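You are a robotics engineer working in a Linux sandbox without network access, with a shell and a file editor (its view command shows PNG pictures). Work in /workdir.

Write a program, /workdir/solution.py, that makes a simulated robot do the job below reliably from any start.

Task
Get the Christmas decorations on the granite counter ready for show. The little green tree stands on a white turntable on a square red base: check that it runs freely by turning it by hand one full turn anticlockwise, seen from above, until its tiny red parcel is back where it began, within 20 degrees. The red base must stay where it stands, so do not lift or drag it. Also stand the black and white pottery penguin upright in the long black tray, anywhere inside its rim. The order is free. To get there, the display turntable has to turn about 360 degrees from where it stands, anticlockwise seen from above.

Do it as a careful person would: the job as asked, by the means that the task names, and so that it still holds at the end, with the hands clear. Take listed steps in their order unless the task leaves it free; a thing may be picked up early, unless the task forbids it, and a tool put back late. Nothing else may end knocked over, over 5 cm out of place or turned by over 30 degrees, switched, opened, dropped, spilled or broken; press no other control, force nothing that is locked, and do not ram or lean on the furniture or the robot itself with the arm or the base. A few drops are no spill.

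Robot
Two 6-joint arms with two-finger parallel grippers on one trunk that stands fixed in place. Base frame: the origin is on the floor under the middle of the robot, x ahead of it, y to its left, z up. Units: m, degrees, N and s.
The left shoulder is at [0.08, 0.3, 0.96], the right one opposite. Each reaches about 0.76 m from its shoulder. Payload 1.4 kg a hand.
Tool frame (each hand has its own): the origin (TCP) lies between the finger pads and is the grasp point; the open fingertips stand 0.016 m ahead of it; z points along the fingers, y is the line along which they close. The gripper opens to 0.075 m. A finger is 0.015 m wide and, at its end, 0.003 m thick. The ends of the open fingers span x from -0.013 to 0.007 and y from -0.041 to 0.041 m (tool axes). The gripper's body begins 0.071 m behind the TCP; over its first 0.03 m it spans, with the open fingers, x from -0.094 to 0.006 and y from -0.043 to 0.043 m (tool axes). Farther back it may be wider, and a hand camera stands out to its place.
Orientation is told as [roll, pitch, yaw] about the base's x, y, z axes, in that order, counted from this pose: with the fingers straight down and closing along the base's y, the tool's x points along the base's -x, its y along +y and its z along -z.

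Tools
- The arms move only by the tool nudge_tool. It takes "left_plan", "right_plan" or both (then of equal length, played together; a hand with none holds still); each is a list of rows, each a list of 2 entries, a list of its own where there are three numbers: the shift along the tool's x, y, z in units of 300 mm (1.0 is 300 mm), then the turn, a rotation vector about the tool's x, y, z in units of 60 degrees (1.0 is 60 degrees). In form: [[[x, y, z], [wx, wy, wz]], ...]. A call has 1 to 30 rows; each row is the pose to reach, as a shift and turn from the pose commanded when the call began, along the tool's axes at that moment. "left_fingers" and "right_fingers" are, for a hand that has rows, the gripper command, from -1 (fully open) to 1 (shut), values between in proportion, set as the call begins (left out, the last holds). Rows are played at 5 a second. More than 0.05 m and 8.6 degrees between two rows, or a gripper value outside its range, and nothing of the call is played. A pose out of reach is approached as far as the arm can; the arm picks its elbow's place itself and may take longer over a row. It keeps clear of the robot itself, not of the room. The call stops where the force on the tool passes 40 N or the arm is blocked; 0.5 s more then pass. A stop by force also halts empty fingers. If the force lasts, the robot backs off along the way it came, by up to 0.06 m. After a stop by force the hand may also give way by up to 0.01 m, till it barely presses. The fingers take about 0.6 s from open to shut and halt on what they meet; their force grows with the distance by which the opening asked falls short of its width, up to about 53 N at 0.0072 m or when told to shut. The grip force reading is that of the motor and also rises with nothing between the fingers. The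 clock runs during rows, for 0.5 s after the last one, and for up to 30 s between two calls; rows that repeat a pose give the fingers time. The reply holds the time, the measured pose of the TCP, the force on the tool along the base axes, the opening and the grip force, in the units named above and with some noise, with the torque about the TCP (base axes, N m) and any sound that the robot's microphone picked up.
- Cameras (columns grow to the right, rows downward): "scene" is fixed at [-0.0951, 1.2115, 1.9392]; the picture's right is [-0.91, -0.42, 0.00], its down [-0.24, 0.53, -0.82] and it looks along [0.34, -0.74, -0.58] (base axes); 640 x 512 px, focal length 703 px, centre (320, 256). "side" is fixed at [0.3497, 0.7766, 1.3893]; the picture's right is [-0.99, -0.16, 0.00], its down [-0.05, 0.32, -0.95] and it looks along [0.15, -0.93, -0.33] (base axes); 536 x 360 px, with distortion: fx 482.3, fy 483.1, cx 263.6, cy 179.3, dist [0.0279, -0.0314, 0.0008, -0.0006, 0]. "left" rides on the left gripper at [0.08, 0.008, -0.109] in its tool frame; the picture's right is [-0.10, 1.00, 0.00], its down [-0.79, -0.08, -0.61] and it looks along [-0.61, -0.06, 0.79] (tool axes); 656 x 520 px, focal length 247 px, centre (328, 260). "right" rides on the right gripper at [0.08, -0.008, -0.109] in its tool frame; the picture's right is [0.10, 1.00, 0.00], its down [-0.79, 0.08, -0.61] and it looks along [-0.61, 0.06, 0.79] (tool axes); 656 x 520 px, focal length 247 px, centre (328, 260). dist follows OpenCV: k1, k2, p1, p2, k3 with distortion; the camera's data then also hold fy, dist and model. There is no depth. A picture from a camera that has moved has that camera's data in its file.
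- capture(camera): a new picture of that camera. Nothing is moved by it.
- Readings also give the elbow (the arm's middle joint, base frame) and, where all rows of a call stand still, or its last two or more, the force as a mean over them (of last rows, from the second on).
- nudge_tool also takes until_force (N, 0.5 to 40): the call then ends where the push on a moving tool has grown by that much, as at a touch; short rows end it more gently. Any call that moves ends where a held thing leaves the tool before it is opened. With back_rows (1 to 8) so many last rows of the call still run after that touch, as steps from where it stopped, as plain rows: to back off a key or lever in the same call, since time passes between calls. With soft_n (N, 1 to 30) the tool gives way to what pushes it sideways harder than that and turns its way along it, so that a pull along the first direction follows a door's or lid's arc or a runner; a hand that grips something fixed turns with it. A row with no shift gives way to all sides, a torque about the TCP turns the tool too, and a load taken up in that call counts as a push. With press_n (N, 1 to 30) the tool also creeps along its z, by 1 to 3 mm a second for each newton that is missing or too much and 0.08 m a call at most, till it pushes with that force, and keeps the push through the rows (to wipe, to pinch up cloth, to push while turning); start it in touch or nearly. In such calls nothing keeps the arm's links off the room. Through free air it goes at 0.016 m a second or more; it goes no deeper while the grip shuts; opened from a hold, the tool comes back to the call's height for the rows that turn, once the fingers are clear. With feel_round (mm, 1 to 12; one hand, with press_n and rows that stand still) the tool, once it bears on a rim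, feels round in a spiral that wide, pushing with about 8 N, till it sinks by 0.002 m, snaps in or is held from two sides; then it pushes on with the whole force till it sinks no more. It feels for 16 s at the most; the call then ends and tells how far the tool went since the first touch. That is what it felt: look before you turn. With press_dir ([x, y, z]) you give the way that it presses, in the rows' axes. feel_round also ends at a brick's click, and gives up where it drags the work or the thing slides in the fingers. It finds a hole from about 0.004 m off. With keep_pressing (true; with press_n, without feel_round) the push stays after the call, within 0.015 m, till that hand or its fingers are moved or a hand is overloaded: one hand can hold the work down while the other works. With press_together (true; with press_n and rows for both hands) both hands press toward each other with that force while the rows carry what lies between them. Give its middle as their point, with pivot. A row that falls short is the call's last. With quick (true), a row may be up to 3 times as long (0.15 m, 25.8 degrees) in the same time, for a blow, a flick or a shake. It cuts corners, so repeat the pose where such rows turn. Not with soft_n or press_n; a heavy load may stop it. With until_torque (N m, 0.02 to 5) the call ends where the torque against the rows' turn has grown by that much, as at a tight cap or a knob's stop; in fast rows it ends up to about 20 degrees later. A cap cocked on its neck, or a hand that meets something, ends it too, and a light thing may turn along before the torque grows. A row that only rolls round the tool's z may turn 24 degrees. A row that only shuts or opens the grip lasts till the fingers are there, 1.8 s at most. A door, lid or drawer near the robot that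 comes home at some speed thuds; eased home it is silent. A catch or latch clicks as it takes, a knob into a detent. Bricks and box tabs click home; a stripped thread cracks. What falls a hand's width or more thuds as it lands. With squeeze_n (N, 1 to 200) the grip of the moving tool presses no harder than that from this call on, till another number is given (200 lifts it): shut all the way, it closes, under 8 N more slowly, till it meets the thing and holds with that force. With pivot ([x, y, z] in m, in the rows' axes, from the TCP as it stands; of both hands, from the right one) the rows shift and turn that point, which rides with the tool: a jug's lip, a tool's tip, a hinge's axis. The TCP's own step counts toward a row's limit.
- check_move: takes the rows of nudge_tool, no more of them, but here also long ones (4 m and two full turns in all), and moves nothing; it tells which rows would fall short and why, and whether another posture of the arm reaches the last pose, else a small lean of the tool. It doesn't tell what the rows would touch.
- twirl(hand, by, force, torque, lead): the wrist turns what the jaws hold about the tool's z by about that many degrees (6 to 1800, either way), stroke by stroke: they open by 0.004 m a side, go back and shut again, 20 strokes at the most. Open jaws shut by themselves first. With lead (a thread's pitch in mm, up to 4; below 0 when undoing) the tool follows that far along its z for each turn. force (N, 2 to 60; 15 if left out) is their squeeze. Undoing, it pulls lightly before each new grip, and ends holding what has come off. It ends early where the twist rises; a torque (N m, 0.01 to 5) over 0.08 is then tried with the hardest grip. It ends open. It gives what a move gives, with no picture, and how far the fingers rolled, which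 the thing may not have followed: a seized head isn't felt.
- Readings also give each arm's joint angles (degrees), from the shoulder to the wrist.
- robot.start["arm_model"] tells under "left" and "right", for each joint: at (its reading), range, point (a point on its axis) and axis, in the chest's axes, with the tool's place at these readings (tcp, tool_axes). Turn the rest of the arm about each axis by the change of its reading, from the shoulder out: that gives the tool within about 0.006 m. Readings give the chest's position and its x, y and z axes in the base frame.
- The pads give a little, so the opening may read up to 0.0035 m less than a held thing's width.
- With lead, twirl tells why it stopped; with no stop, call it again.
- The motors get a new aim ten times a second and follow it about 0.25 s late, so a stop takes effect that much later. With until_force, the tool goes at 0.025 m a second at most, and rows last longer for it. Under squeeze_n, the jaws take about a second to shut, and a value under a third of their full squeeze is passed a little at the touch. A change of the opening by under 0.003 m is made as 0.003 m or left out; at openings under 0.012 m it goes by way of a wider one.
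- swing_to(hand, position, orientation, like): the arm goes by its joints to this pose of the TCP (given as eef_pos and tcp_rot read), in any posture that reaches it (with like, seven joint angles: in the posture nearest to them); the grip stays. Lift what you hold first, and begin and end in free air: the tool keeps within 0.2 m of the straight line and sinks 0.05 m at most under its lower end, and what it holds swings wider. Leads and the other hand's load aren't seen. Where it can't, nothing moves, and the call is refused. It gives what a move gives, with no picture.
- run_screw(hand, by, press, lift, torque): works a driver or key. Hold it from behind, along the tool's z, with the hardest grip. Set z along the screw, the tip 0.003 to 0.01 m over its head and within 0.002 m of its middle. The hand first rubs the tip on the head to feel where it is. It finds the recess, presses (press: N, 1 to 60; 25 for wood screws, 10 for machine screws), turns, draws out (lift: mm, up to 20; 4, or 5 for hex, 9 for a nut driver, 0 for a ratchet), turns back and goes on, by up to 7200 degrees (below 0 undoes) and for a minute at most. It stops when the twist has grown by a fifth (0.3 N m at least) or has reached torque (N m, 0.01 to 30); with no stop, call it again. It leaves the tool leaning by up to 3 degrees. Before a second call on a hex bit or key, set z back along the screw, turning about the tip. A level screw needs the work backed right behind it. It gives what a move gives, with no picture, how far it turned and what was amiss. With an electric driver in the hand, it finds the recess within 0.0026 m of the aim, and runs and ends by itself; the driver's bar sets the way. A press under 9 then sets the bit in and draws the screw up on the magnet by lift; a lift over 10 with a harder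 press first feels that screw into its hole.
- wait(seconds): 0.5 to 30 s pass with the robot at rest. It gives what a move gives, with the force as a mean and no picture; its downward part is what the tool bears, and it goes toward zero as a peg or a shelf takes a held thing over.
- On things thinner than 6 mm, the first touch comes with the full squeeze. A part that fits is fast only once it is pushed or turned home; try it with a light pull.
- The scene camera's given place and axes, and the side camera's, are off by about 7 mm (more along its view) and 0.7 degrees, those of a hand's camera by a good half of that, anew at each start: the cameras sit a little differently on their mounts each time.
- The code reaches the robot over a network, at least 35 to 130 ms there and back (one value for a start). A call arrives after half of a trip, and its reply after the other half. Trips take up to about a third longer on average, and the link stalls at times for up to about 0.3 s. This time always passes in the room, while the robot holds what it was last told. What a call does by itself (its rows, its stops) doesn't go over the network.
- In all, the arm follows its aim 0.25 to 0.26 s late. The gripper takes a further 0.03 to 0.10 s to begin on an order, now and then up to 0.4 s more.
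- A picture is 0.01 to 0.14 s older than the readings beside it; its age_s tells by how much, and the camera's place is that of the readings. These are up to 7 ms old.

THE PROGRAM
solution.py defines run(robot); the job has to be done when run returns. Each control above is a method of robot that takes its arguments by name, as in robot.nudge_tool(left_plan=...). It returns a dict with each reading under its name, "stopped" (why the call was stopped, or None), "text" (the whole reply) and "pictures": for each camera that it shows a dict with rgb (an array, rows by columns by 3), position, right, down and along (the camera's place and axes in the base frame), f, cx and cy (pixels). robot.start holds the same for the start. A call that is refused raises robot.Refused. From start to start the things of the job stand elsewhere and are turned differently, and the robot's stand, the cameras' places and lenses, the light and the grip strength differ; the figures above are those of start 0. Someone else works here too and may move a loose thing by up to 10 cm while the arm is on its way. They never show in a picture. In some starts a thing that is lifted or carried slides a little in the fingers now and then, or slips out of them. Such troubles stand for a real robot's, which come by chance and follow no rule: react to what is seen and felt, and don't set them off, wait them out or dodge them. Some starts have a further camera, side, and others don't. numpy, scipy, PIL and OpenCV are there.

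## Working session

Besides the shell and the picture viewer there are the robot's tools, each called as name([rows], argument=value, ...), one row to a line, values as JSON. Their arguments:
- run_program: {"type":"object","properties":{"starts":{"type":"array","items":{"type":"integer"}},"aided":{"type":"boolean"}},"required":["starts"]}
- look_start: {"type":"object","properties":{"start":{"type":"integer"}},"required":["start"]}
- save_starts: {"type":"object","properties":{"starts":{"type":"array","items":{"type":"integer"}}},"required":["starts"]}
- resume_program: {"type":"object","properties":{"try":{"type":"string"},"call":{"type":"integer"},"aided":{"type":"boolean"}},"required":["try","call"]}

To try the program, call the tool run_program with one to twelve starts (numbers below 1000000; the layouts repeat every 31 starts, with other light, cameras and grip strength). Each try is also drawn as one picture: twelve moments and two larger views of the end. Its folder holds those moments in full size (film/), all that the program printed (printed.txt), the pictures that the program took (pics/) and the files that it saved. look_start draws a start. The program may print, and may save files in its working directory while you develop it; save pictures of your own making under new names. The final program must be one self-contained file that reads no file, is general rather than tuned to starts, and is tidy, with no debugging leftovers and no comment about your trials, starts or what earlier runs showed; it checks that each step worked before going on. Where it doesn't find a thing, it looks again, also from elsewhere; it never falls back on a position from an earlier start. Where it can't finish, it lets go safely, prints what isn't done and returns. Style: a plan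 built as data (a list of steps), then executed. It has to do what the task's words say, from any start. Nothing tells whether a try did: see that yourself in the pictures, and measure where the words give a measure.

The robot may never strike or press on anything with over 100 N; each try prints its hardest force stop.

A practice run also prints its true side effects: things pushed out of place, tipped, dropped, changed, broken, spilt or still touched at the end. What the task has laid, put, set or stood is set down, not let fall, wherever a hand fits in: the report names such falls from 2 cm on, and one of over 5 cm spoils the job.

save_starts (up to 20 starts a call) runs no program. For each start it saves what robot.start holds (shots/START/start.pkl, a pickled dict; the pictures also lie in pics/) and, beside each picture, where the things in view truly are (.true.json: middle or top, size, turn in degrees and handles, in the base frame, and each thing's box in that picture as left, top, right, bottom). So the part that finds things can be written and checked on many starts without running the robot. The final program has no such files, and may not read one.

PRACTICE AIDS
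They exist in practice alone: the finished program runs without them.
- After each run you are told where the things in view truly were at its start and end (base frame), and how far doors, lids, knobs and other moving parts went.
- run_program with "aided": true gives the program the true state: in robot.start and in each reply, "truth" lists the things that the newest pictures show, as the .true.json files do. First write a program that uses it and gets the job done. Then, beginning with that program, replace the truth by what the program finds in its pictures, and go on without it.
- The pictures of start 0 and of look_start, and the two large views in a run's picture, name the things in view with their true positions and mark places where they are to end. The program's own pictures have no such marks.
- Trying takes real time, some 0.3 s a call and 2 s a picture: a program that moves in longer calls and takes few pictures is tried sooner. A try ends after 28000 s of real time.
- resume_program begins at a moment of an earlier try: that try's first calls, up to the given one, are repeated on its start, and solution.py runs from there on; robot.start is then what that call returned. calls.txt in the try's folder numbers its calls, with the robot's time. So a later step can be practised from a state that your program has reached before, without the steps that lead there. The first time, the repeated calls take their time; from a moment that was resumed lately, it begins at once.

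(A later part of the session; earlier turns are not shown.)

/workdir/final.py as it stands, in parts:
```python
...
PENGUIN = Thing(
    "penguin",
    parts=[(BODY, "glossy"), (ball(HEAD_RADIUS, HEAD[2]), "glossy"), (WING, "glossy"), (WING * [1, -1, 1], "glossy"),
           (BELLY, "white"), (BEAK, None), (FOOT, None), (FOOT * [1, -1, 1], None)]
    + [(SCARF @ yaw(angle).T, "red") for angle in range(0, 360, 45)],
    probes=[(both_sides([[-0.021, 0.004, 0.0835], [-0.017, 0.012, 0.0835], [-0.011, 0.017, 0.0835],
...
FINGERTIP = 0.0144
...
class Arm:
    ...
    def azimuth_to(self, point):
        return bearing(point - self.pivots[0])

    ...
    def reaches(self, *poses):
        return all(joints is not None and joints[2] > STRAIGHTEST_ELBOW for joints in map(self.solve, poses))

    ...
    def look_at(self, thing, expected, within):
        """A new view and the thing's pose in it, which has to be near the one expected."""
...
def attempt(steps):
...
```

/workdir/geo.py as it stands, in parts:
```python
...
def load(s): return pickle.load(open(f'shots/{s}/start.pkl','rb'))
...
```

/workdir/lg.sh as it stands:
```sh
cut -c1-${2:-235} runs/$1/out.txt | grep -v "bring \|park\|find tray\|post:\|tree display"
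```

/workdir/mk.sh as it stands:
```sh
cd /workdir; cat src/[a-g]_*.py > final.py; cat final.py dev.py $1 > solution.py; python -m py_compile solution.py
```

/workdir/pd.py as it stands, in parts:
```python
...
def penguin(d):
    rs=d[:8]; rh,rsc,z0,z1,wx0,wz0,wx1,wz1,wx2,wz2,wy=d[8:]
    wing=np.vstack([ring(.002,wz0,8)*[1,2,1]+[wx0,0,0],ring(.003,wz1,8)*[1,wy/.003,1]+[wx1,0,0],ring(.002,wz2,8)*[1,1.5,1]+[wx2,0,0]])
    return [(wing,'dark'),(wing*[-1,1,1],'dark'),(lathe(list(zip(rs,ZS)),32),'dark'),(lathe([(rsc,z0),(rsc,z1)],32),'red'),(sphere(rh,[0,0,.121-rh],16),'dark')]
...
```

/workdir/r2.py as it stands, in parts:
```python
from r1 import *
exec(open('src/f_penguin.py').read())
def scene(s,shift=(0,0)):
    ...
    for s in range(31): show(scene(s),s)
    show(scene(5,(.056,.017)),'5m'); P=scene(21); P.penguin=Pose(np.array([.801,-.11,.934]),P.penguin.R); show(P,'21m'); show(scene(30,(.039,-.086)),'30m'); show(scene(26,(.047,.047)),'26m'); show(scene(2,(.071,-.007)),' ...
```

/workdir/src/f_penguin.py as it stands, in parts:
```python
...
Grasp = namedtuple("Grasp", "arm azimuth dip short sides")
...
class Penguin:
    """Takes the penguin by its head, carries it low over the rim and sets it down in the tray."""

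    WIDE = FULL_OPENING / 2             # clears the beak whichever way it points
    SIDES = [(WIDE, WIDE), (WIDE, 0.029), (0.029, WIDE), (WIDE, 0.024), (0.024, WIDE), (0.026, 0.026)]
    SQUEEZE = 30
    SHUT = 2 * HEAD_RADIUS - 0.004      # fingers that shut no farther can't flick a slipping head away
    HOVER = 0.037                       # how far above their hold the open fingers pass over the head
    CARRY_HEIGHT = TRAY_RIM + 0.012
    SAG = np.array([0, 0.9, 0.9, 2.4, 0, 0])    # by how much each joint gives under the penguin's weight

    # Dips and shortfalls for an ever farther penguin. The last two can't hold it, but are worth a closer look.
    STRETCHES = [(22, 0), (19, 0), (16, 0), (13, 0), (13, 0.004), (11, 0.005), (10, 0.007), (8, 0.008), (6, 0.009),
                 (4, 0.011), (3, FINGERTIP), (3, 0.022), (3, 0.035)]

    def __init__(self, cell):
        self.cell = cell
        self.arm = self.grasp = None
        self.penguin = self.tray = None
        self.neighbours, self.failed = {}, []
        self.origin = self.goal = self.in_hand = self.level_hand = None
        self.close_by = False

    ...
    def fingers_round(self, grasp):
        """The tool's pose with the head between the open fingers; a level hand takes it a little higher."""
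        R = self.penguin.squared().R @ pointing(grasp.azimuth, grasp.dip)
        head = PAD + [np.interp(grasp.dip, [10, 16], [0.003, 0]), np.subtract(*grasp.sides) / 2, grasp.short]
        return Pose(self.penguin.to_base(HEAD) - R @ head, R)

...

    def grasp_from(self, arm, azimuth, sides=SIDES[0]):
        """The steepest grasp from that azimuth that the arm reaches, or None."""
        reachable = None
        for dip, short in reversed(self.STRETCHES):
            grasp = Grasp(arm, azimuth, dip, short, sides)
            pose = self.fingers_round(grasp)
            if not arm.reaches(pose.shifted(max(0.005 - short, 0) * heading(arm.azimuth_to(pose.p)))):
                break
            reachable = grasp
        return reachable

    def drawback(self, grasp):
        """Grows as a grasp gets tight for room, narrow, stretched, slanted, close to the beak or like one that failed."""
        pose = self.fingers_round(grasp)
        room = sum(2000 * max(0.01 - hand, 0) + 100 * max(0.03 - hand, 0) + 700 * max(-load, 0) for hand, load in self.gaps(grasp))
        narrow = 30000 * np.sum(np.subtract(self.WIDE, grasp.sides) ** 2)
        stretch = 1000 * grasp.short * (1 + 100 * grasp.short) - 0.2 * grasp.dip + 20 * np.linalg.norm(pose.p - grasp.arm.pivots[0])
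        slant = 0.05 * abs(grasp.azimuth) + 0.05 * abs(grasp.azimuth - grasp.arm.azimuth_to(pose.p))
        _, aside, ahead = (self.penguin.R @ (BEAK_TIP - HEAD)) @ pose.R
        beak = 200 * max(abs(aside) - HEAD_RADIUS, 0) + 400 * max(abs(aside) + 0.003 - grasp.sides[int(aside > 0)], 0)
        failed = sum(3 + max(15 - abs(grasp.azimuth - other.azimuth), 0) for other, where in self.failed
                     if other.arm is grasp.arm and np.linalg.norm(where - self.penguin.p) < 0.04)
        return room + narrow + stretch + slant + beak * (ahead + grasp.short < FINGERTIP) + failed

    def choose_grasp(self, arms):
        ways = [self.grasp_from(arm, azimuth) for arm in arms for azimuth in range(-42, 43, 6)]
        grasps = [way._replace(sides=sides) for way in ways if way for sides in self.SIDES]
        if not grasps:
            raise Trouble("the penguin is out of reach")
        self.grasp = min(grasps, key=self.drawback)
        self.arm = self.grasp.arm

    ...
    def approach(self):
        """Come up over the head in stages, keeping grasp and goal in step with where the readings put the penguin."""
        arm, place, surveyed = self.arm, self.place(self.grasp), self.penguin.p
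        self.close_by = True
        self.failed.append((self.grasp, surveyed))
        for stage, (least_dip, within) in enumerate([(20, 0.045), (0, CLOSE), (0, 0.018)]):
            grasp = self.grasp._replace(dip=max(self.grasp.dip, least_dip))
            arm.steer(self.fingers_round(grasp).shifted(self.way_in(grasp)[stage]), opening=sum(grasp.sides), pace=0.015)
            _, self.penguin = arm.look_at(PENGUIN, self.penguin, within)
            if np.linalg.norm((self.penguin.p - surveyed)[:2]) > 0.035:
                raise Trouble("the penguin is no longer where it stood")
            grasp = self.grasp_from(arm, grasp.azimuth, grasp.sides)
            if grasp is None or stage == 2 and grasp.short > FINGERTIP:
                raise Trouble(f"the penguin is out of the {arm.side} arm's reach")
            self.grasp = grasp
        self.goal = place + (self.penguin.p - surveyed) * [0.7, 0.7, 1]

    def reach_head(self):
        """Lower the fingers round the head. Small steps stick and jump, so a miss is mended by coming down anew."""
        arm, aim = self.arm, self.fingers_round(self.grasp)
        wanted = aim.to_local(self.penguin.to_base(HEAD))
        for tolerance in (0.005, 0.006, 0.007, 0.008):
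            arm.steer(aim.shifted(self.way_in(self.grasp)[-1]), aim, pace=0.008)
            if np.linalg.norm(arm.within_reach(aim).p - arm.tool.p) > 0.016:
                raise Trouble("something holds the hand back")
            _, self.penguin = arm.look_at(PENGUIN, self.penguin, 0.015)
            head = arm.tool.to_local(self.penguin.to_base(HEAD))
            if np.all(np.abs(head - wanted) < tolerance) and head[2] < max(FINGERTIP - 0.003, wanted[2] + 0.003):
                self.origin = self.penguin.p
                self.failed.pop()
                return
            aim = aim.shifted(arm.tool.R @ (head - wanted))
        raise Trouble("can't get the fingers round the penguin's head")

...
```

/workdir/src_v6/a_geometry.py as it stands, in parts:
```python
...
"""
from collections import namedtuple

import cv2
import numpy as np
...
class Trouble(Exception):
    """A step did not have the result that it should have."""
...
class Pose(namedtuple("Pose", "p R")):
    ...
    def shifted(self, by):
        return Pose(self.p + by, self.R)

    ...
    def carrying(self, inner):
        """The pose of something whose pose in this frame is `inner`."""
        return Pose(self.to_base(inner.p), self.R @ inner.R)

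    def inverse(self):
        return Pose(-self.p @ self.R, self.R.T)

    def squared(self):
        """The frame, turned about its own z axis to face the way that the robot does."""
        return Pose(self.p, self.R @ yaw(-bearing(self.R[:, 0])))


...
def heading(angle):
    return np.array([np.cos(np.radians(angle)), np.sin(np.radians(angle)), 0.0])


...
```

```bash
cd /workdir && python - <<'E'
p='src/f_penguin.py'; s=open(p).read()
a=s.index("    # Dips and shortfalls"); b=s.index("    def __init__")
s=s[:a].rstrip('\n')+"\n\n"+s[b:]
s=s.replace("""    SQUEEZE = 30
""","""    DIPS = [22, 19, 16, 13, 10, 7, 4, 2]
    SHORTS = [0.042, 0.032, 0.026, 0.022, 0.019, 0.016, 0.013, 0.01, 0.007, 0.004, 0]
    SHORTEST_HOLD = 0.022               # a grasp that stops any shorter can't hold, but may be worth a closer look
    SQUEEZE = 30
""")
a=s.index("    def grasp_from"); b=s.index("    def drawback")
s=s[:a]+'''    def in_reach(self, grasp):
        pose = self.fingers_round(grasp)
        return grasp.arm.reaches(pose.shifted(max(0.005 - grasp.short, 0) * heading(grasp.arm.azimuth_to(pose.p))))

    def grasps_from(self, arm, azimuth, sides=SIDES[0]):
        """The deepest grasp within reach at each dip, down to a dip that takes in the whole head."""
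        grasps = []
        for dip in self.DIPS:
            grasps += list(takewhile(self.in_reach, (Grasp(arm, azimuth, dip, short, sides) for short in self.SHORTS)))[-1:]
            if grasps and grasps[-1].short == 0:
                break
        return grasps

'''+s[b:]
s=s.replace("""        stretch = 1000 * grasp.short * (1 + 100 * grasp.short) - 0.2 * grasp.dip + 20 * np.linalg.norm(pose.p - grasp.arm.pivots[0])
""","""        short = np.interp(grasp.short, [0, 0.013, self.SHORTEST_HOLD, self.SHORTS[0]], [0, 9, 35, 335])
        stretch = short - 0.2 * grasp.dip + 20 * np.linalg.norm(pose.p - grasp.arm.pivots[0])
""")
s=s.replace("""        ways = [self.grasp_from(arm, azimuth) for arm in arms for azimuth in range(-42, 43, 6)]
        grasps = [way._replace(sides=sides) for way in ways if way for sides in self.SIDES]
        if not grasps:
""","""        ways = [way for arm in arms for azimuth in range(-42, 43, 6) for way in self.grasps_from(arm, azimuth)]
        self.choose([way._replace(sides=sides) for way in ways for sides in self.SIDES])

    def choose(self, grasps):
        if not grasps:
""")
s=s.replace("""            _, self.penguin = arm.look_at(PENGUIN, self.penguin, within)
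            if np.linalg.norm((self.penguin.p - surveyed)[:2]) > 0.035:
                raise Trouble("the penguin is no longer where it stood")
            grasp = self.grasp_from(arm, grasp.azimuth, grasp.sides)
            if grasp is None or stage == 2 and grasp.short > FINGERTIP:
                raise Trouble(f"the penguin is out of the {arm.side} arm's reach")
            self.grasp = grasp
""","""            _, self.penguin = arm.look_at(PENGUIN, self.penguin, within)
            if np.linalg.norm((self.penguin.p - surveyed)[:2]) > 0.035:
                raise Trouble("the penguin is no longer where it stood")
            self.tray = self.penguin.squared().carrying(tray)
            self.choose(self.grasps_from(arm, grasp.azimuth, grasp.sides))
        if self.grasp.short > self.SHORTEST_HOLD:
            raise Trouble(f"the penguin is out of the {arm.side} arm's reach")
""")
s=s.replace("""        self.close_by = True
        self.failed.append""","""        tray = self.penguin.squared().inverse().carrying(self.tray)
        self.close_by = True
        self.failed.append""")
s=s.replace("head[2] < max(FINGERTIP - 0.003, wanted[2] + 0.003):","head[2] < self.SHORTEST_HOLD + 0.002:")
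open(p,'w').write(s)
p='src/a_geometry.py'; s=open(p).read()
s=s.replace("from collections import namedtuple\n","from collections import namedtuple\nfrom itertools import takewhile\n")
open(p,'w').write(s)
E
sed -i "s/show(scene(16,(-.007,.092)),'16m')/show(scene(16,(-.007,.092)),'16m'); show(scene(6,(.084,-.013)),'6m'); show(scene(26,(.075,.036)),'57m')/" r2.py
time python r2.py 2>&1 | cut -c1-170 | sed 's/0.0375/W/g'
```

```text
0 [ 0.682 -0.059] post [ 0.004 -0.109] right az 6 dip 22 short 0 gaps [ 39. 113.  36.   8. 129.  53.] sides (W, W) place 0.06 t 2.8
1 [ 0.648 -0.027] post [ 0.038 -0.041] left az -30 dip 22 short 0 gaps [ 30.  90.  37.   8. 136.  25.] sides (W, W) place -0.07 t 2.0
2 [ 0.675 -0.042] post [ 0.011 -0.075] right az 0 dip 22 short 0 gaps [ 35. 125.  10.   8. 141.  27.] sides (W, W) place -0.07 t 2.7
3 [0.669 0.001] post [ 0.017 -0.118] left az -24 dip 22 short 0 gaps [ 39. 112.  55.   8. 144.  79.] sides (W, W) place -0.07 t 2.3
4 [0.675 0.027] post [ 0.011 -0.094] left az -24 dip 22 short 0 gaps [ 39.  74.  31.   8. 101.  54.] sides (W, W) place -0.11 t 3.0
5 [ 0.683 -0.006] post [ 0.003 -0.062] left az -42 dip 19 short 0 gaps [ 20.  24.  10.   8. 101.  22.] sides (W, W) place -0.11 t 2.5
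6 [0.678 0.005] post [ 0.008 -0.073] left az -30 dip 22 short 0 gaps [ 39.  60.  12.   8. 101.  34.] sides (W, W) place -0.11 t 2.3
7 [ 0.727 -0.164] post [ 0.009 -0.054] right az -24 dip 16 short 0.007 gaps [ 26.  61.   9.   8. 101.  14.] sides (W, W) place -0.11 t 2.8
8 [ 0.686 -0.092] post [ 0.    -0.076] right az 0 dip 22 short 0 gaps [ 39. 210.   9.   8. 229.  24.] sides (W, W) place 0.05 t 3.3
9 [ 0.686 -0.08 ] post [ 0.    -0.188] right az 0 dip 22 short 0 gaps [ 39. 115. 111.   8. 129. 133.] sides (W, W) place -0.08 t 3.1
10 [ 0.686 -0.007] post [ 0.    -0.061] left az -42 dip 19 short 0.004 gaps [ 25.  31.  10.   8. 115.  20.] sides (W, W) place -0.11 t 2.9
11 [ 0.673 -0.154] post [ 0.013 -0.114] right az 0 dip 22 short 0 gaps [ 34. 106.  48.   8. 120.  63.] sides (W, W) place -0.09 t 2.6
12 [ 0.685 -0.123] post [ 0.001 -0.145] right az 12 dip 22 short 0 gaps [ 39. 106.  60.   8. 120.  85.] sides (W, W) place -0.07 t 2.8
13 [0.721 0.054] post [ 0.015 -0.172] left az -6 dip 16 short 0 gaps [ 16. 111. 101.   8. 142. 111.] sides (W, W) place 0.11 t 4.0
14 [0.686 0.021] post [ 0.    -0.088] left az -24 dip 22 short 0 gaps [ 33. 110.  23.   8. 137.  49.] sides (W, W) place 0.04 t 3.1
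15 [ 0.678 -0.039] post [ 0.008 -0.078] right az 6 dip 22 short 0 gaps [ 38. 242.  12.   8. 261.  26.] sides (W, W) place 0.06 t 2.9
16 [0.668 0.09 ] post [ 0.018 -0.208] left az 0 dip 22 short 0 gaps [ 31.  69. 136.   8.  85. 151.] sides (W, W) place -0.11 t 3.2
17 [ 0.648 -0.118] post [0.038 0.001] right az 0 dip 22 short 0 gaps [ 22. 173.  21.   8. 192.  18.] sides (W, W) place -0.02 t 2.7
18 [ 0.68  -0.033] post [ 0.006 -0.084] right az 0 dip 22 short 0 gaps [ 39. 187.  19.   8. 206.  34.] sides (W, W) place -0.00 t 2.8
19 [ 0.677 -0.034] post [ 0.009 -0.134] right az 0 dip 22 short 0 gaps [ 37. 129.  65.   8. 145.  81.] sides (W, W) place -0.07 t 2.8
20 [ 0.689 -0.13 ] post [-0.003 -0.138] right az 12 dip 22 short 0 gaps [ 39. 126.  52.   8. 141.  77.] sides (W, W) place -0.05 t 2.8
21 [ 0.729 -0.127] post [ 0.007 -0.091] right az -6 dip 16 short 0 gaps [ 24. 141.  25.   8. 163.  42.] sides (W, W) place -0.05 t 3.4
22 [ 0.668 -0.05 ] post [ 0.018 -0.067] left az -30 dip 19 short 0 gaps [ 31.  90.  18.   8. 136.  35.] sides (W, W) place -0.08 t 2.8
23 [ 0.688 -0.072] post [-0.002 -0.196] right az 18 dip 22 short 0 gaps [ 39.  94. 103.   8. 105. 129.] sides (W, W) place -0.08 t 3.2
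24 [ 0.708 -0.114] post [0.028 0.046] right az 18 dip 22 short 0 gaps [ 39. 186.  19.   8. 200.  23.] sides (W, W) place 0.02 t 3.0
25 [ 0.739 -0.152] post [-0.003 -0.066] right az 0 dip 19 short 0 gaps [ 31. 185.  12.   8. 205.  13.] sides (0.024, W) place -0.01 t 3.1
26 [ 0.738 -0.011] post [-0.002 -0.057] left az -30 dip 10 short 0.013 gaps [ 12. 106.   7.   8. 153.  22.] sides (W, W) place -0.07 t 4.4
27 [0.655 0.019] post [ 0.031 -0.087] left az -24 dip 22 short 0 gaps [ 30.  75.  35.   8. 101.  53.] sides (W, W) place -0.11 t 2.4
28 [0.676 0.068] post [ 0.01  -0.136] left az -18 dip 22 short 0 gaps [ 39.  67.  70.   8. 101.  86.] sides (W, W) place -0.11 t 3.0
29 [ 0.648 -0.06 ] post [ 0.038 -0.008] right az 0 dip 22 short 0 gaps [ 22. 174.  18.   8. 193.  18.] sides (W, W) place -0.02 t 2.4
30 [ 0.67  -0.129] post [0.016 0.062] right az 24 dip 22 short 0 gaps [ 39. 252.  11.   8. 270.  26.] sides (W, W) place 0.10 t 2.9
5m [0.739 0.011] post [-0.053 -0.078] left az -36 dip 7 short 0.004 gaps [  6.  10.  17.   8. 101.  31.] sides (W, W) place -0.11 t 3.9
21m [ 0.801 -0.11 ] post [-0.065 -0.108] right az 18 dip 2 short 0.013 gaps [ -6. 169.  11.   8. 191.  26.] sides (0.029, W) place 0.01 t 3.9
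30m [ 0.709 -0.215] post [-0.023  0.148] right az 6 dip 22 short 0 gaps [ 33. 305.  73.   8. 321.  87.] sides (W, W) place 0.11 t 2.4
26m [0.785 0.036] post [-0.049 -0.104] left az -30 dip 2 short 0.022 gaps [ -3.  62.  56.   8. 110.  64.] sides (0.029, W) place -0.11 t 3.1
2m [ 0.746 -0.049] post [-0.06  -0.068] left az -30 dip 2 short 0.016 gaps [  0.  20.  18.   8. 101.  22.] sides (0.029, W) place -0.11 t 3.7
7m [ 0.751 -0.069] post [-0.015 -0.149] right az 12 dip 10 short 0 gaps [12. 51. 60.  8. 69. 77.] sides (W, W) place -0.11 t 3.3
16m [0.661 0.182] post [ 0.025 -0.3  ] left az 30 dip 22 short 0 gaps [ 36.  18. 160.   8.  12. 174.] sides (W, W) place -0.11 t 2.3
6m [ 0.762 -0.008] post [-0.076 -0.06 ] left az -24 dip 2 short 0.013 gaps [  0.  60.  11.   8. 101.  18.] sides (0.024, W) place -0.11 t 4.0
57m [0.813 0.025] OUT OF REACH
real	2m5.778s
user	2m3.426s
sys	0m0.254s
```

```bash
cd /workdir && cat x5.py | head -30; for d in 020_start6 013_start21 013_start26 012_start26 015_start26; do echo == $d; grep -n "Approach\|>>>" runs/$d/out.txt | head -3; grep "find penguin" runs/$d/out.txt | sed 's/.*true//' | uniq | head -3; grep "^#" runs/$d/out.txt | grep -m2 "withdraw/park" | cut -c1-100; done; ls runs/020_start6
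```

```text
def _run(robot):
    c=Cell(robot); L,R=c.left,c.right
    R.move(c.parking(R),opening=0.06); L.move(c.parking(L),opening=0.075)
    R.move(Pose(np.array([0.46,-0.08,1.2]),pointing(0,10)))
    for p,az,dip in (((0.36,0.04,1.17),-75,40),((0.36,0.0,1.15),-85,35),((0.42,0.02,1.15),-80,30)):
        try:
            L.move(Pose(np.array(p),pointing(az,dip))); L.look()
        except Trouble as e: print(e)
== 020_start6
18:>>> Approach: the penguin is no longer where it stood.
43:>>> Approach: the penguin is no longer where it stood.
68:>>> Approach: the penguin is no longer where it stood.
 [0.678, 0.005, 0.994] -160.0 0
 [0.762, -0.008, 0.994] -141.0 0
#11 t=55.2 withdraw/park_all/park l at [0.3107 0.2694 1.0044] dip 79 az 1 lag [ 0.7 -0.6  4.4] [ 0.2
#26 t=119.5 withdraw/park_all/park l at [0.3103 0.2697 1.0013] dip 79 az 1 lag [ 0.3 -0.3  1.3] [ 0.
== 013_start21
36:>>> The penguin stands in the tray, 5 mm from its middle line.
 [0.729, -0.127, 0.994] 21.0 0
 [0.609, -0.155, 0.998] 22.0 0
#27 t=64.8 withdraw/park_all/park r at [ 0.3116 -0.2076  1.0033] dip 79 az 1 lag [1.6 2.4 3.3] [ 0.1
== 013_start26
20:>>> Reach head: something holds the hand back.
42:>>> Reach head: something holds the hand back.
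67:>>> Reach head: the penguin is no longer where it stood.
 [0.738, -0.011, 0.994] -157.0 0
#12 t=48.0 withdraw/park_all/park r at [ 0.3107 -0.2105  1.0035] dip 79 az -1 lag [ 0.7 -0.5  3.5] [
#24 t=91.3 withdraw/park_all/park r at [ 0.3115 -0.2086  1.0022] dip 79 az 0 lag [1.5 1.4 2.2] [-0.1
== 012_start26
21:>>> Reach head: the right arm fell short (stopped in row 13 (right hand): the force on the tool passed its limit at 40 N (the readings are from after the stop); the commanded pose is now the measured one).
37:>>> Survey: the penguin is out of reach.
51:>>> Survey: the penguin is out of reach.
 [0.738, -0.011, 0.994] -157.0 0
 [0.738, -0.011, 0.994] -156.0 0
#15 t=36.1 withdraw/park_all/park r at [ 0.3206 -0.2102  0.9944] dip 77 az 7 lag [10.6 -0.2 -5.6] [ 
#21 t=54.2 withdraw/park_all/park r at [ 0.322  -0.2105  0.9952] dip 77 az 6 lag [12.  -0.5 -4.8] [ 
== 015_start26
calls.txt
film
film.png
log.pkl
out.txt
pics
printed.txt
solution.py
start.pklgrep: runs/015_start26/out.txt: No such file or directory
grep: runs/015_start26/out.txt: No such file or directory
grep: runs/015_start26/out.txt: No such file or directory
```

```bash
cd /workdir && cat x6.py | head -20; for d in runs/0*; do [ -f $d/out.txt ] && n=$(grep "find penguin\|follow penguin" $d/out.txt | sed 's/.*true \[//; s/\].*//' | awk -F', ' '$3<0.996{ if(NR==1){x=$1;y=$2}; d=sqrt(($1-x)^2+($2-y)^2); if(d>0.045 && !f && $1>0.62){f=1; print x,y,"->",$1,$2}}') && [ -n "$n" ] && echo $d $n $(grep "^#" $d/out.txt | grep "withdraw/park" | cut -d' ' -f1 | head -6 | tr '\n' ' '); done
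```

```text
def run(robot):
    st=pickle.load(open('/workdir/runs/020_start6/start.pkl','rb'))
    class R: pass
    r=R(); r.start=st; cell=Cell(r); cell.robot=_Proxy(robot); cell.readings=robot.start
    cell.readings=cell.robot.wait(seconds=1)
    arm=cell.left; arm.aim=arm.tool; A=arm.tool
    B=Pose(np.array([0.748,0.0237,1.052]),A.R); B=arm.within_reach(B)
    def rep(tag):
        out=[]
        for k in range(2):
            v=arm.look(); out.append((v,arm.tool.p,arm.joints))
            if k==0: cell.readings=cell.robot.wait(seconds=1.5)
        P=[find(v,PENGUIN) for v,_,_ in out]
        builtins.print(tag,'read',out[0][1],out[0][2],'then',(1000*(out[1][1]-out[0][1])).round(1),'penguin',*[p and p.p for p in P])
    for s in (.25,.5,.7,.85,1): arm.steer(A.toward(B,s),pace=0.015); rep(f'step {s}')
    arm.steer(A,pace=0.015); rep('back .015')
    arm.steer(B,pace=0.015); rep('out .015')
    arm.steer(A,pace=0.005); rep('back .005')
    arm.steer(B,pace=0.005); rep('out .005')
runs/006_start16 0.668 0.09 -> 0.683 0.028 #169 #338 #507 #519 #539 #559
runs/008_start16 0.668 0.09 -> 0.661 0.182 #47 #61 #81 #97 #113 #129
runs/009_start2 0.675 -0.042 -> 0.746 -0.049 #60 #72 #83 #94 #105 #116
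runs/009_start26 0.738 -0.011 -> 0.782 0.033 #54 #64 #76 #88 #100 #112
runs/009_start7 0.727 -0.164 -> 0.741 -0.108 #47 #57 #82 #98 #114 #130
runs/011_start2 0.675 -0.042 -> 0.681 0.015 #10 #42
runs/012_start21 0.729 -0.127 -> 0.788 -0.113 #10 #16 #22
runs/012_start25 0.739 -0.152 -> 0.764 -0.088 #12 #43
runs/012_start30 0.67 -0.129 -> 0.709 -0.215 #12 #22 #32
runs/012_start5 0.683 -0.006 -> 0.739 0.011 #14 #44 #78
runs/013_start30 0.67 -0.129 -> 0.675 -0.207 #19 #30 #58
runs/018_start13 0.721 0.054 -> 0.782 0.123 #13 #51
runs/020_start26 0.738 -0.011 -> 0.827 0.009 #12 #16 #20
runs/020_start6 0.678 0.005 -> 0.762 -0.008 #11 #26 #41
runs/023_start0 0.682 -0.059 -> 0.729 -0.023 #51 #62 #97
runs/024_start38 0.727 -0.164 -> 0.73 -0.074 #54 #65 #99
runs/024_start57 0.738 -0.011 -> 0.813 0.025 #47 #58 #64 #70 #76 #82
runs/024_start61 0.67 -0.129 -> 0.701 -0.193 #52 #63 #94
```

```bash
cd /workdir && cat > x9.py <<'E'


_plan=make_plan
def make_plan(cell): return [_plan(cell)[1]._replace(tries=3)]
_Cell=Cell
def _resumed(robot):
    import glob
    want=np.array(robot.start['left_eef_pos']+robot.start['right_eef_pos']); t=robot.start['t']
    d=[f for f in open('/workdir/resume_from.txt').read().split() if f"t={t} " in open(f'/workdir/runs/{f}/out.txt').read()][0]
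    class R: pass
    r=R(); r.start=pickle.load(open(f"/workdir/shots/{d.split('start')[1]}/start.pkl",'rb')); cell=_Cell(r); cell.robot=robot; cell.readings=robot.start
    for a in (cell.left,cell.right): a.aim=a.tool
    pickle.dump(r.start,open('start.pkl','wb'))
    return cell
_run0=_run
def _run(robot):
    global Cell
    cell=_resumed(robot); plan=make_plan(cell); job=plan[0]
    for _ in range(job.tries):
        ok=attempt(job.steps); attempt([job.back_off])
        if ok: break
E
echo 020_start6 012_start21 009_start26 009_start2 012_start25 012_start5 018_start13 > resume_from.txt; sh mk.sh x9.py; for p in "020_start6 11" "012_start21 10" "009_start26 54" "009_start2 60" "012_start25 12" "012_start5 14" "018_start13 13"; do set -- $p; grep "^#$2 " runs/$1/out.txt | cut -c1-110; grep "^ *$2[ :.]" runs/$1/calls.txt | cut -c1-100; done
```

```text
#11 t=55.2 withdraw/park_all/park l at [0.3107 0.2694 1.0044] dip 79 az 1 lag [ 0.7 -0.6  4.4] [ 0.2 -0.8 -0.1
11 55.2 s nudge_tool
#10 t=26.9 withdraw/park_all/park r at [ 0.3129 -0.2087  1.0029] dip 79 az 0 lag [2.9 1.3 2.9] [ 0.  -1.   0.4
10 26.9 s nudge_tool
#54 t=97.2 withdraw/park_all/park l at [0.3113 0.2707 1.0034] dip 79 az 1 lag [1.3 0.7 3.4] [ 0.3 -0.9 -0. ] F
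54 97.2 s nudge_tool
#60 t=103.8 withdraw/park_all/park l at [0.3137 0.2678 1.0036] dip 79 az 1 lag [ 3.7 -2.2  3.6] [ 0.3 -1.3 -0.
60 103.8 s nudge_tool
#12 t=33.4 withdraw/park_all/park r at [ 0.3104 -0.2106  1.001 ] dip 79 az 1 lag [ 0.4 -0.6  1. ] [ 0.1 -0.8  
12 33.4 s nudge_tool
#14 t=39.4 withdraw/park_all/park l at [0.3128 0.2693 1.0034] dip 79 az 1 lag [ 2.8 -0.7  3.4] [ 0.2 -0.9 -0.1
14 39.4 s nudge_tool
#13 t=56.6 withdraw/park_all/park l at [0.309  0.2692 1.0016] dip 79 az 1 lag [-1.  -0.8  1.6] [ 0.3 -0.9 -0.1
13 56.6 s nudge_tool
```

resume_program(try="020_start6", call=11, aided=true)

```text
start 6: the program ran to its end; ended at 225 s after 45 calls; force stops 0; side effects: none; picture: runs/027_start6/film.png
truly, at the start (base frame, m): display turntable middle [0.55, 0.267, 1.014], turned to 0.0 degrees (shut 0.0, open 360.0); pottery penguin middle [0.678, 0.005, 0.994], turned -160.0 degrees; black tray top [0.55, -0.047, 0.938], turned -90.0 degrees; left stocking holder middle [0.245, -0.49, 0.893], turned -90.0 degrees; turning display switch middle [0.545, 0.331, 0.958], slid to 0.0 (shut 0.0, open 0.01); turning tree display middle [0.55, 0.268, 0.959], turned -90.0 degrees; stocking loop middle [0.21, -0.491, 0.844], turned -91.0 degrees; long black tray middle [0.55, -0.047, 0.945], turned -90.0 degrees; tall cookie tin middle [0.6, 0.512, 1.048], turned -90.0 degrees; left christmas stocking middle [0.212, -0.488, 0.558], its own corners [[0.249, -0.392, 0.457], [0.196, -0.53, 0.342], [0.167, -0.602, 0.735], [0.212, -0.488, 0.821]], 20% lying open
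truly, at the end (base frame, m): display turntable middle [0.55, 0.267, 1.014], turned to 0.0 degrees (shut 0.0, open 360.0); pottery penguin middle [0.762, -0.008, 0.994], turned -141.0 degrees; black tray top [0.55, -0.047, 0.938], turned -90.0 degrees; turning tree display middle [0.55, 0.268, 0.959], turned -90.0 degrees; turning display switch middle [0.545, 0.331, 0.958], slid to 0.0 (shut 0.0, open 0.01); left stocking holder middle [0.245, -0.49, 0.893], turned -90.0 degrees; long black tray middle [0.55, -0.047, 0.945], turned -90.0 degrees; stocking loop middle [0.21, -0.491, 0.844], turned -91.0 degrees; tall cookie tin middle [0.6, 0.512, 1.048], turned -90.0 degrees; cookie tin lid middle [0.6, 0.512, 1.155], turned -90.0 degrees
truly, parts that move: display turntable turns from 0 (shut) to 360 (open) degrees: 0 at the start, 0 to 0 on the way, 0 at the end; turning display switch slides from 0 (shut) to 10 (open) mm: 0 at the start, 0 to 0 on the way, 0 at the end
Approach: the penguin is out of the left arm's reach.
Approach: the penguin is out of the left arm's reach.
Approach: the penguin is out of the left arm's reach.
```

resume_program(try="012_start21", call=10, aided=true)

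```text
start 21: the program ran to its end; ended at 278 s after 82 calls; force stops 1, the hardest at 41 N; side effects: none; picture: runs/028_start21/film.png
truly, at the start (base frame, m): display turntable middle [0.6, 0.153, 1.014], turned to 0.0 degrees (shut 0.0, open 360.0); pottery penguin middle [0.729, -0.127, 0.994], turned 21.0 degrees; black tray top [0.6, -0.161, 0.938], turned -90.0 degrees; turning display switch middle [0.595, 0.217, 0.958], slid to 0.0 (shut 0.0, open 0.01); long black tray middle [0.6, -0.161, 0.945], turned -90.0 degrees; turning tree display middle [0.6, 0.154, 0.959], turned -90.0 degrees; tall cookie tin middle [0.65, 0.399, 1.048], turned -90.0 degrees; cookie tin lid middle [0.65, 0.399, 1.155], turned -90.0 degrees; near cupboard left door middle [0.543, 0.298, 0.509], turned to 0.0 degrees (shut 0.0, open 88.0); near cupboard right door middle [0.543, -0.22, 0.509], turned to 0.0 degrees (shut 0.0, open 88.0)
truly, at the end (base frame, m): display turntable middle [0.6, 0.153, 1.014], turned to 0.0 degrees (shut 0.0, open 360.0); pottery penguin middle [0.747, -0.124, 0.994], turned -1.0 degrees; black tray top [0.592, -0.162, 0.938], turned -89.0 degrees; turning display switch middle [0.595, 0.217, 0.958], slid to 0.0 (shut 0.0, open 0.01); turning tree display middle [0.6, 0.154, 0.959], turned -90.0 degrees; long black tray middle [0.592, -0.162, 0.945], turned -89.0 degrees; tall cookie tin middle [0.65, 0.399, 1.048], turned -90.0 degrees; cookie tin lid middle [0.65, 0.399, 1.155], turned -90.0 degrees; near cupboard left door middle [0.543, 0.298, 0.509], turned to 0.0 degrees (shut 0.0, open 88.0)
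truly, parts that move: display turntable turns from 0 (shut) to 360 (open) degrees: 0 at the start, 0 to 0 on the way, 0 at the end; turning display switch slides from 0 (shut) to 10 (open) mm: 0 at the start, 0 to 0 on the way, 0 at the end; near cupboard left door turns from 0 (shut) to 88 (open) degrees: 0 at the start, 0 to 0 on the way, 0 at the end; near cupboard right door turns from 0 (shut) to 88 (open) degrees: 0 at the start, 0 to 0 on the way, 0 at the end
Reach head: something holds the hand back.
Lift: the right arm fell short (held back).
Carry: the right arm fell short (held back).
Lower: the right arm fell short (held back).
Withdraw: the right arm fell short (stopped in row 19 (right hand): the force on the tool passed its limit at 41 N (the readings are from after the stop); the commanded pose is now the measured one).
Lift: can't bring the penguin to where it has to go.
Carry: can't bring the penguin to where it has to go.
```

```bash
cd /workdir && sh lg.sh 027_start6 215 | head -12; echo; sh lg.sh 028_start21 215 | head -48
```

```text
    find penguin: [0.918  0.0611 0.8454] tilt 4 q 0.55 l 0.32 yaw 50 head in tool [-276.8  113.8  543.1] | true [0.762, -0.008, 0.994] -141.0 0
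    GRASP left az -24 dip 2 short 0.026 gaps [  2.  65.  10.   8. 105.  18.] sides (0.029, 0.0375) penguin [ 0.7651 -0.0104  0.9008] yaw 51 place [0.5464 0.0606 0.9211] post [-0.082 -0.059  0.005]
    find penguin: [ 0.7514 -0.0076  0.9013] tilt 3 q 0.80 l 0.58 yaw -143 head in tool [-175.3   51.8  346.8] | true [0.762, -0.008, 0.994] -141.0 0
    GRASP left az -30 dip 2 short 0.026 gaps [ 1. 40. 11.  8. 97. 21.] sides (0.029, 0.0375) penguin [ 0.7663 -0.0079  0.8954] yaw 221 place [0.5491 0.0726 0.9171] post [-0.086 -0.057  0.004]
#8 t=91.5 approach l at [0.6658 0.0631 1.0657] dip 25 az -30 lag [-3.6 -0.1 -5.6] [-0.1  1.   0.1] F [-6.5, 2.0, -2.1] w 0.0664 g 0.1 el 44.2 
    find penguin: [ 0.7675 -0.0039  0.9148] tilt 3 q 0.85 l 0.43 yaw -143 head in tool [ -7.3  -6.6 136.2] | true [0.762, -0.008, 0.994] -141.0 0
#10 t=99.0 approach l at [0.7125 0.0405 1.0434] dip 6 az -30 lag [-1.3 -0.2  0.1] [-0.2  0.1  0. ] F [-0.1, 0.6, 1.4] w 0.0664 g 0.1 el 59.7 
    follow penguin: [ 0.7742 -0.003   0.9158] tilt 2 q 0.80 l 0.43 yaw -143 head in tool [18.7 -7.6 81.5] | true [0.762, -0.008, 0.994] -141.0 0
#12 t=103.2 approach l at [0.7471 0.0256 1.0466] dip 5 az -30 lag [ 0.2  3.4 -2.7] [-0.5  0.7 -0.2] F [-4.1, 1.2, 0.6] w 0.0664 g 0.0 el 31.6 
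    follow penguin: [ 0.7763 -0.0055  0.9187] tilt 3 q 0.74 l 0.25 yaw -143 head in tool [ 22.8 -14.3  47.3] | true [0.762, -0.008, 0.994] -141.0 0
>>> Approach: the penguin is out of the left arm's reach.
#14 t=108.9 withdraw/let_go l at [0.6963 0.0555 1.0903] dip 6 az -30 lag [  3.   -1.9 -19.2] [0.1 1.8 0.1] F [6.0, -2.9, 2.0] w 0.0664 g 0.0 el 60.1 

    find penguin: NONE | true [0.801, -0.11, 0.994] 8.0 0
    find penguin: [ 0.8015 -0.0918  0.958 ] tilt 3 q 0.91 l 0.90 yaw 4 head in tool [-176.8 -202.9  322.8] | true [0.801, -0.11, 0.994] 8.0 0
    GRASP right az 6 dip 4 short 0.042 gaps [ -6. 151.  27.   8. 169.  51.] sides (0.0375, 0.0375) penguin [ 0.8194 -0.0919  0.9556] yaw 2 place [ 0.6168 -0.1132  0.9513] post [-0.064 -0.113 -0.005]
    find penguin: [ 0.8189 -0.1011  0.9537] tilt 1 q 0.96 l 0.40 yaw 4 head in tool [-183.9   -3.1  333.6] | true [0.801, -0.11, 0.994] 8.0 0
    GRASP right az 6 dip 4 short 0.042 gaps [ -9. 150.  26.   8. 169.  49.] sides (0.0375, 0.0375) penguin [ 0.8204 -0.1001  0.9534] yaw 6 place [ 0.614  -0.1218  0.9518] post [-0.067 -0.114 -0.001]
#8 t=57.9 approach r at [ 0.6682 -0.1186  1.1161] dip 19 az 5 lag [-2.4 -1.4 -5.6] [ 0.4  0.9 -0.2] F [-4.5, -1.7, -1.4] w 0.0747 g 0.0 el 49.3 
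    find penguin: [ 0.8078 -0.1111  0.9521] tilt 3 q 0.93 l 0.78 yaw -0 head in tool [ 15.5  -3.  148.7] | true [0.801, -0.11, 0.994] 8.0 0
#10 t=65.9 approach r at [ 0.733  -0.1205  1.0687] dip 2 az 6 lag [-3.7 -3.6 -4.7] [ 0.5  1.1 -0.5] F [-4.1, -0.8, 0.5] w 0.0747 g 0.0 el 63.4 
    follow penguin: [ 0.8004 -0.1122  0.95  ] tilt 4 q 0.77 l 0.60 yaw -4 head in tool [16.4  3.3 62.3] | true [0.801, -0.11, 0.994] 8.0 0
#12 t=70.5 approach r at [ 0.7774 -0.1166  1.0776] dip -0 az 6 lag [-2.6 -2.3 -2.9] [ 0.5  0.4 -0.3] F [-8.9, -2.0, -0.8] w 0.0747 g 0.0 el 34.3 
    follow penguin: [ 0.8022 -0.1111  0.9482] tilt 3 q 0.69 l 0.49 yaw 9 head in tool [28.9  4.5 19.8] | true [0.801, -0.11, 0.994] 8.0 0
#14 t=74.5 reach_head r at [ 0.7873 -0.1144  1.0602] dip -3 az 6 lag [-3.5 -3.4 13.5] [ 0.7 -1.4 -0.3] F [1.0, 0.7, 3.1] w 0.0747 g 0.1 el 34.0 
    follow penguin: [ 0.7965 -0.1131  0.9447] tilt 2 q 0.65 l 0.65 yaw -4 head in tool [15.1  3.1  5.3] | true [0.801, -0.11, 0.994] 8.0 0
#16 t=80.0 reach_head r at [ 0.7856 -0.1135  1.0511] dip -4 az 5 lag [-1.7 -5.  32.5] [ 1.4 -3.6 -0.6] F [7.4, 2.8, 7.2] w 0.0747 g 0.1 el 39.1 
>>> Reach head: something holds the hand back.
#17 t=86.1 withdraw/let_go r at [ 0.7271 -0.1247  1.0928] dip -2 az 5 lag [  4.1  -5.1 -21.3] [-0.5  2.3 -0.6] F [6.8, 1.4, 0.5] w 0.0747 g 0.0 el 66.2 
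    find penguin: NONE | true [0.801, -0.11, 0.994] 8.0 0
    find penguin: [ 0.8126 -0.0923  0.9571] tilt 1 q 0.91 l 0.89 yaw -1 head in tool [-180.6 -204.   327.9] | true [0.801, -0.11, 0.994] 8.0 0
    GRASP right az 18 dip 2 short 0.004 gaps [ -3. 161.  15.   8. 187.  36.] sides (0.0375, 0.0375) penguin [ 0.8038 -0.0925  0.9653] yaw -2 place [ 0.6085 -0.1566  0.9492] post [-0.044 -0.113 -0.005]
    find penguin: NONE | true [0.801, -0.11, 0.994] 8.0 0
    find penguin: NONE | true [0.801, -0.11, 0.994] 8.0 0
    find penguin: [ 0.833  -0.0896  0.9503] tilt 1 q 0.97 l 0.86 yaw 27 head in tool [-189.4 -213.4  347.3] | true [0.801, -0.11, 0.994] 8.0 0
    GRASP right az 24 dip 2 short 0.004 gaps [ -2. 166.   9.   8. 189.  30.] sides (0.0375, 0.0375) penguin [ 0.8014 -0.091   0.9651] yaw 17 place [ 0.6096 -0.1773  0.9482] post [-0.04  -0.115 -0.006]
#30 t=139.6 approach r at [ 0.6762 -0.1439  1.0902] dip 16 az 23 lag [-3.9 -2.7 -7.4] [-0.1  1.3 -0.5] F [-7.1, -0.8, -2.3] w 0.075 g 0.0 el 65.6 
    find penguin: [ 0.8081 -0.1106  0.9527] tilt 3 q 0.96 l 0.81 yaw 8 head in tool [  0.5 -17.8 135.6] | true [0.801, -0.11, 0.994] 8.0 0
#32 t=146.0 approach r at [ 0.7325 -0.1349  1.0814] dip 1 az 25 lag [-7.5  1.7 -5.8] [-0.1  1.7  0.7] F [-12.2, -0.4, -0.6] w 0.0747 g 0.0 el 63.5 
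    follow penguin: [ 0.8048 -0.1135  0.9504] tilt 3 q 0.94 l 0.59 yaw 8 head in tool [29.4 -6.4 70.7] | true [0.801, -0.11, 0.994] 8.0 0
#34 t=150.7 approach r at [ 0.7723 -0.1118  1.0788] dip 0 az 25 lag [-5.5  5.6 -2.2] [0.1 0.4 1.2] F [-9.9, -0.9, -1.5] w 0.075 g 0.1 el 35.3 
    follow penguin: [ 0.8049 -0.113   0.949 ] tilt 4 q 0.83 l 0.52 yaw 8 head in tool [ 29.4 -10.1  24.1] | true [0.801, -0.11, 0.994] 8.0 0
#36 t=155.1 reach_head r at [ 0.7841 -0.1132  1.0458] dip -1 az 25 lag [-5.8  2.9 11.2] [ 0.6 -0.6  0.6] F [-1.8, 1.6, 2.5] w 0.075 g 0.2 el 36.8 
    follow penguin: [ 0.8036 -0.112   0.9484] tilt 3 q 0.75 l 0.61 yaw 9 head in tool [-2.9 -2.9 14.9] | true [0.801, -0.11, 0.994] 8.0 0
#38 t=158.4 grip r at [ 0.7863 -0.1177  1.0465] dip -1 az 24 lag [-3.6 -1.6 11.9] [ 0.8 -0.9 -0.2] F [-5.5, 0.0, 2.3] w 0.0522 g 27.3 el 36.2 
    follow penguin: [ 0.8033 -0.1104  0.9493] tilt 4 q 0.70 l 0.63 yaw 10 head in tool [-3.2  6.3 14.9] | true [0.8, -0.108, 0.995] 8.0 2
#40 t=162.6 lift/bring_foot r at [ 0.7782 -0.1221  1.0631] dip 1 az 24 lag [  2.7   0.6 -59.9] [-0.9  7.  -0.4] F [8.4, 2.6, -1.8] w 0.0522 g 27.2 el 35.8 
>>> Lift: the right arm fell short (held back).
#41 t=166.2 withdraw/carry/bring_foot r at [ 0.7776 -0.1217  1.0601] dip 1 az 25 lag [ -2.4  -0.6 -41.7] [-0.7  5.9  0.2] F [1.4, 0.3, -0.9] w 0.0522 g 27.2 el 36.2 
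    follow penguin: [ 0.7901 -0.115   0.9616] tilt 3 q 0.75 l 0.63 yaw 10 head in tool [-2.6  6.3 14.4] | true [0.789, -0.112, 1.006] 9.0 3
#43 t=170.0 withdraw/carry/bring_foot r at [ 0.771  -0.122   1.0801] dip 2 az 25 lag [  2.3   1.2 -62.8] [-0.9  7.9  0.3] F [0.4, 0.9, -3.3] w 0.0522 g 27.3 el 35.2 
>>> Carry: the right arm fell short (held back).
#44 t=171.8 withdraw/lower r at [ 0.7716 -0.122   1.0777] dip 1 az 25 lag [  2.9   1.2 -60.2] [-0.8  7.7  0.2] F [11.0, 2.7, -1.1] w 0.0522 g 26.7 el 36.0 
>>> Lower: the right arm fell short (held back).
#45 t=173.8 withdraw/let_go r at [ 0.7687 -0.112   1.0895] dip -0 az 26 lag [  0.   11.2 -48.4] [-0.3  5.8  2. ] F [6.2, 3.1, -2.2] w 0.075 g 0.1 el 35.9 
#46 t=178.2 withdraw/let_go r at [ 0.7338 -0.1195  1.1258] dip -2 az 30 lag [ 22.5  18.5 -26.4] [ 0.3 -0.4  2.9] F [-6.2, -2.2, -1.5] w 0.075 g 0.1 el 52.4 stopped in row 19 (right hand): the force on the tool passe
>>> Withdraw: the right arm fell short (stopped in row 19 (right hand): the force on the tool passed its limit at 41 N (the readings are from after the stop); the commanded pose is now the measured one).
    find penguin: [ 0.8022 -0.1072  0.9548] tilt 1 q 0.97 l 0.18 yaw 3 head in tool [-241.3  -23.3  354.7] | true [0.783, -0.121, 0.994] 9.0 0
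    GRASP right az 18 dip 2 short 0.013 gaps [-11. 173.  11.   8. 196.  25.] sides (0.029, 0.0375) penguin [ 0.8004 -0.106   0.9563] yaw 7 place [ 0.6049 -0.1696  0.9552] post [-0.047 -0.102 -0.001]
    find penguin: [ 0.8035 -0.1139  0.9508] tilt 2 q 0.98 l 0.60 yaw 8 head in tool [-171.8   20.6  339.3] | true [0.783, -0.121, 0.994] 9.0 0
    GRASP right az 0 dip 13 short 0.019 gaps [ 10. 151.  22.   8. 170.  41.] sides (0.0375, 0.0375) penguin [ 0.7863 -0.1176  0.961 ] yaw 2 place [ 0.6012 -0.1178  0.9514] post [-0.045 -0.098 -0.002]
```

```bash
cd /workdir && sh lg.sh 028_start21 200 | sed -n '49,90p' | grep -v "find\|follow"; ls runs/028_start21/film runs/028_start21/pics | head -60 | tr '\n' ' '
```

```text
#51 t=207.9 approach r at [ 0.6429 -0.1171  1.1004] dip 17 az -1 lag [-1.5 -2.4 -1.2] [ 0.   1.  -0.3] F [-3.6, -1.5, -1.1] w 0.075 g 0.1 el 67.3 
#53 t=213.7 approach r at [ 0.7149 -0.1154  1.0879] dip 7 az -0 lag [-0.3  0.5 -0.1] [ 0.4  0.5 -0.4] F [-2.7, 0.0, -0.1] w 0.075 g 0.1 el 56.5 
#55 t=218.0 approach r at [ 0.7437 -0.1243  1.0854] dip 11 az -0 lag [-0.2  0.8  1.5] [-0.1 -0.2 -0.4] F [-7.7, -3.2, -2.8] w 0.075 g 0.1 el 29.5 
#57 t=222.7 reach_head r at [ 0.7602 -0.1206  1.0374] dip 11 az -0 lag [-2.  -0.1 -1.9] [-0.1  1.  -0.3] F [-9.1, -2.2, -0.6] w 0.075 g 0.1 el 32.7 
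#59 t=228.3 reach_head r at [ 0.7555 -0.1217  1.0593] dip 10 az -1 lag [-0.9 -1.3 -1.7] [-0.1  0.8 -0.7] F [-7.9, -1.9, -1.5] w 0.075 g 0.0 el 31.6 
#61 t=233.7 reach_head r at [ 0.7584 -0.1189  1.0486] dip 10 az -1 lag [-0.7 -1.9 -0.5] [-0.1  0.4 -0.8] F [-1.9, -0.2, 0.2] w 0.075 g 0.1 el 30.2 
#63 t=237.7 grip r at [ 0.7612 -0.1172  1.04  ] dip 10 az -0 lag [ 2.1 -0.2 -9.1] [-0.1  0.8 -0.4] F [-2.0, -0.3, -0.3] w 0.0416 g 25.4 el 29.2 
#65 t=241.0 lift/bring_foot r at [ 0.7481 -0.1229  1.0551] dip 12 az -1 lag [  2.1  -0.6 -47.6] [-1.8  6.  -0.1] F [-2.1, -1.3, -4.2] w 0.0396 g 28.8 el 30.8 
#67 t=244.4 lift/bring_foot r at [ 0.7389 -0.1186  1.0886] dip 11 az -2 lag [  2.8  -2.7 -37.8] [-1.9  5.5 -0.5] F [-1.8, -1.9, -2.1] w 0.0396 g 29.1 el 26.2 
#69 t=247.6 lift/bring_foot r at [ 0.7461 -0.1169  1.0648] dip 12 az -1 lag [ -1.6  -2.7 -35.7] [-1.9  5.5 -0.9] F [-6.1, -2.4, -3.0] w 0.0396 g 28.3 el 29.5 
#71 t=251.3 withdraw/carry/bring_foot r at [ 0.7476 -0.1198  1.0565] dip 12 az -1 lag [  0.2   1.2 -50. ] [-2.   6.4 -0.3] F [10.1, 4.2, -1.1] w 0.0396 g 28.7 el 32.8 
#73 t=255.0 withdraw/carry/bring_foot r at [ 0.7419 -0.1243  1.0954] dip 10 az -1 lag [  1.    2.1 -35.3] [-1.5  5.1 -0.3] F [1.9, 1.9, -0.6] w 0.0396 g 28.7 el 24.9 
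#75 t=259.3 withdraw/carry/bring_foot r at [ 0.7554 -0.1212  1.0489] dip 11 az -1 lag [  0.2   2.2 -37.1] [-1.3  4.7 -0.4] F [9.1, 3.7, -0.4] w 0.0396 g 28.7 el 29.8 
#77 t=261.6 withdraw/lower r at [ 0.7561 -0.1217  1.0485] dip 11 az -1 lag [  0.9   1.7 -32.5] [-1.1  4.1 -0.5] F [9.3, 3.7, 1.5] w 0.0396 g 28.6 el 32.0 
#78 t=263.3 withdraw/lower r at [ 0.7563 -0.1221  1.0478] dip 10 az -1 lag [  1.1   1.3 -28.2] [-0.9  3.4 -0.5] F [7.3, 2.9, -0.4] w 0.0396 g 28.4 el 34.4 
#79 t=265.1 withdraw/lower r at [ 0.7551 -0.1219  1.0461] dip 11 az -1 lag [-1.2  0.2 -1.7] [-0.1  0.6 -0.1] F [-9.0, -3.3, -2.3] w 0.0396 g 28.6 el 34.4 
#80 t=267.6 withdraw/let_go r at [ 0.7551 -0.1214  1.0466] dip 11 az -1 lag [-1.2  0.7 -1.2] [-0.1  0.6  0. ] F [3.5, 1.2, 0.5] w 0.075 g 0.1 el 34.2 
#81 t=272.6 withdraw/let_go r at [ 0.6972 -0.1219  1.0934] dip 12 az -2 lag [  4.6  -0.9 -15.9] [-0.7  1.9 -0.4] F [8.2, 2.4, 1.7] w 0.075 g 0.1 el 55.8 
runs/028_start21/film: 00_0s.png 01_18s.png 02_36s.png 03_58s.png 04_80s.png 05_92s.png 06_125s.png 07_151s.png 08_183s.png 09_208s.png 10_251s.png 11_278s.png  runs/028_start21/pics: 018_right.json 018_right.png 021_right.json 021_right.png 024_right.json 024_right.png 027_right.json 027_right.png 030_right.json 030_right.png 032_right.json 032_right.png 035_right.json 035_right.png 045_right.json 045_right.png 047_right.json 047_right.png 050_right.json 050_right.png 052_right.json 052_right.png 055_right.json 055_right.png 058_right.json 058_right.png 060_right.json 060_right.png 063_right.json 063_right.png 065_right.json 065_right.png 067_right.json 067_right.png 071_right.json 071_right.png 079_right.json 079_right.png 082_right.json 082_right.png 085_right.json 085_right.png 087_right.json 087_right.png 089_right.json 
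```

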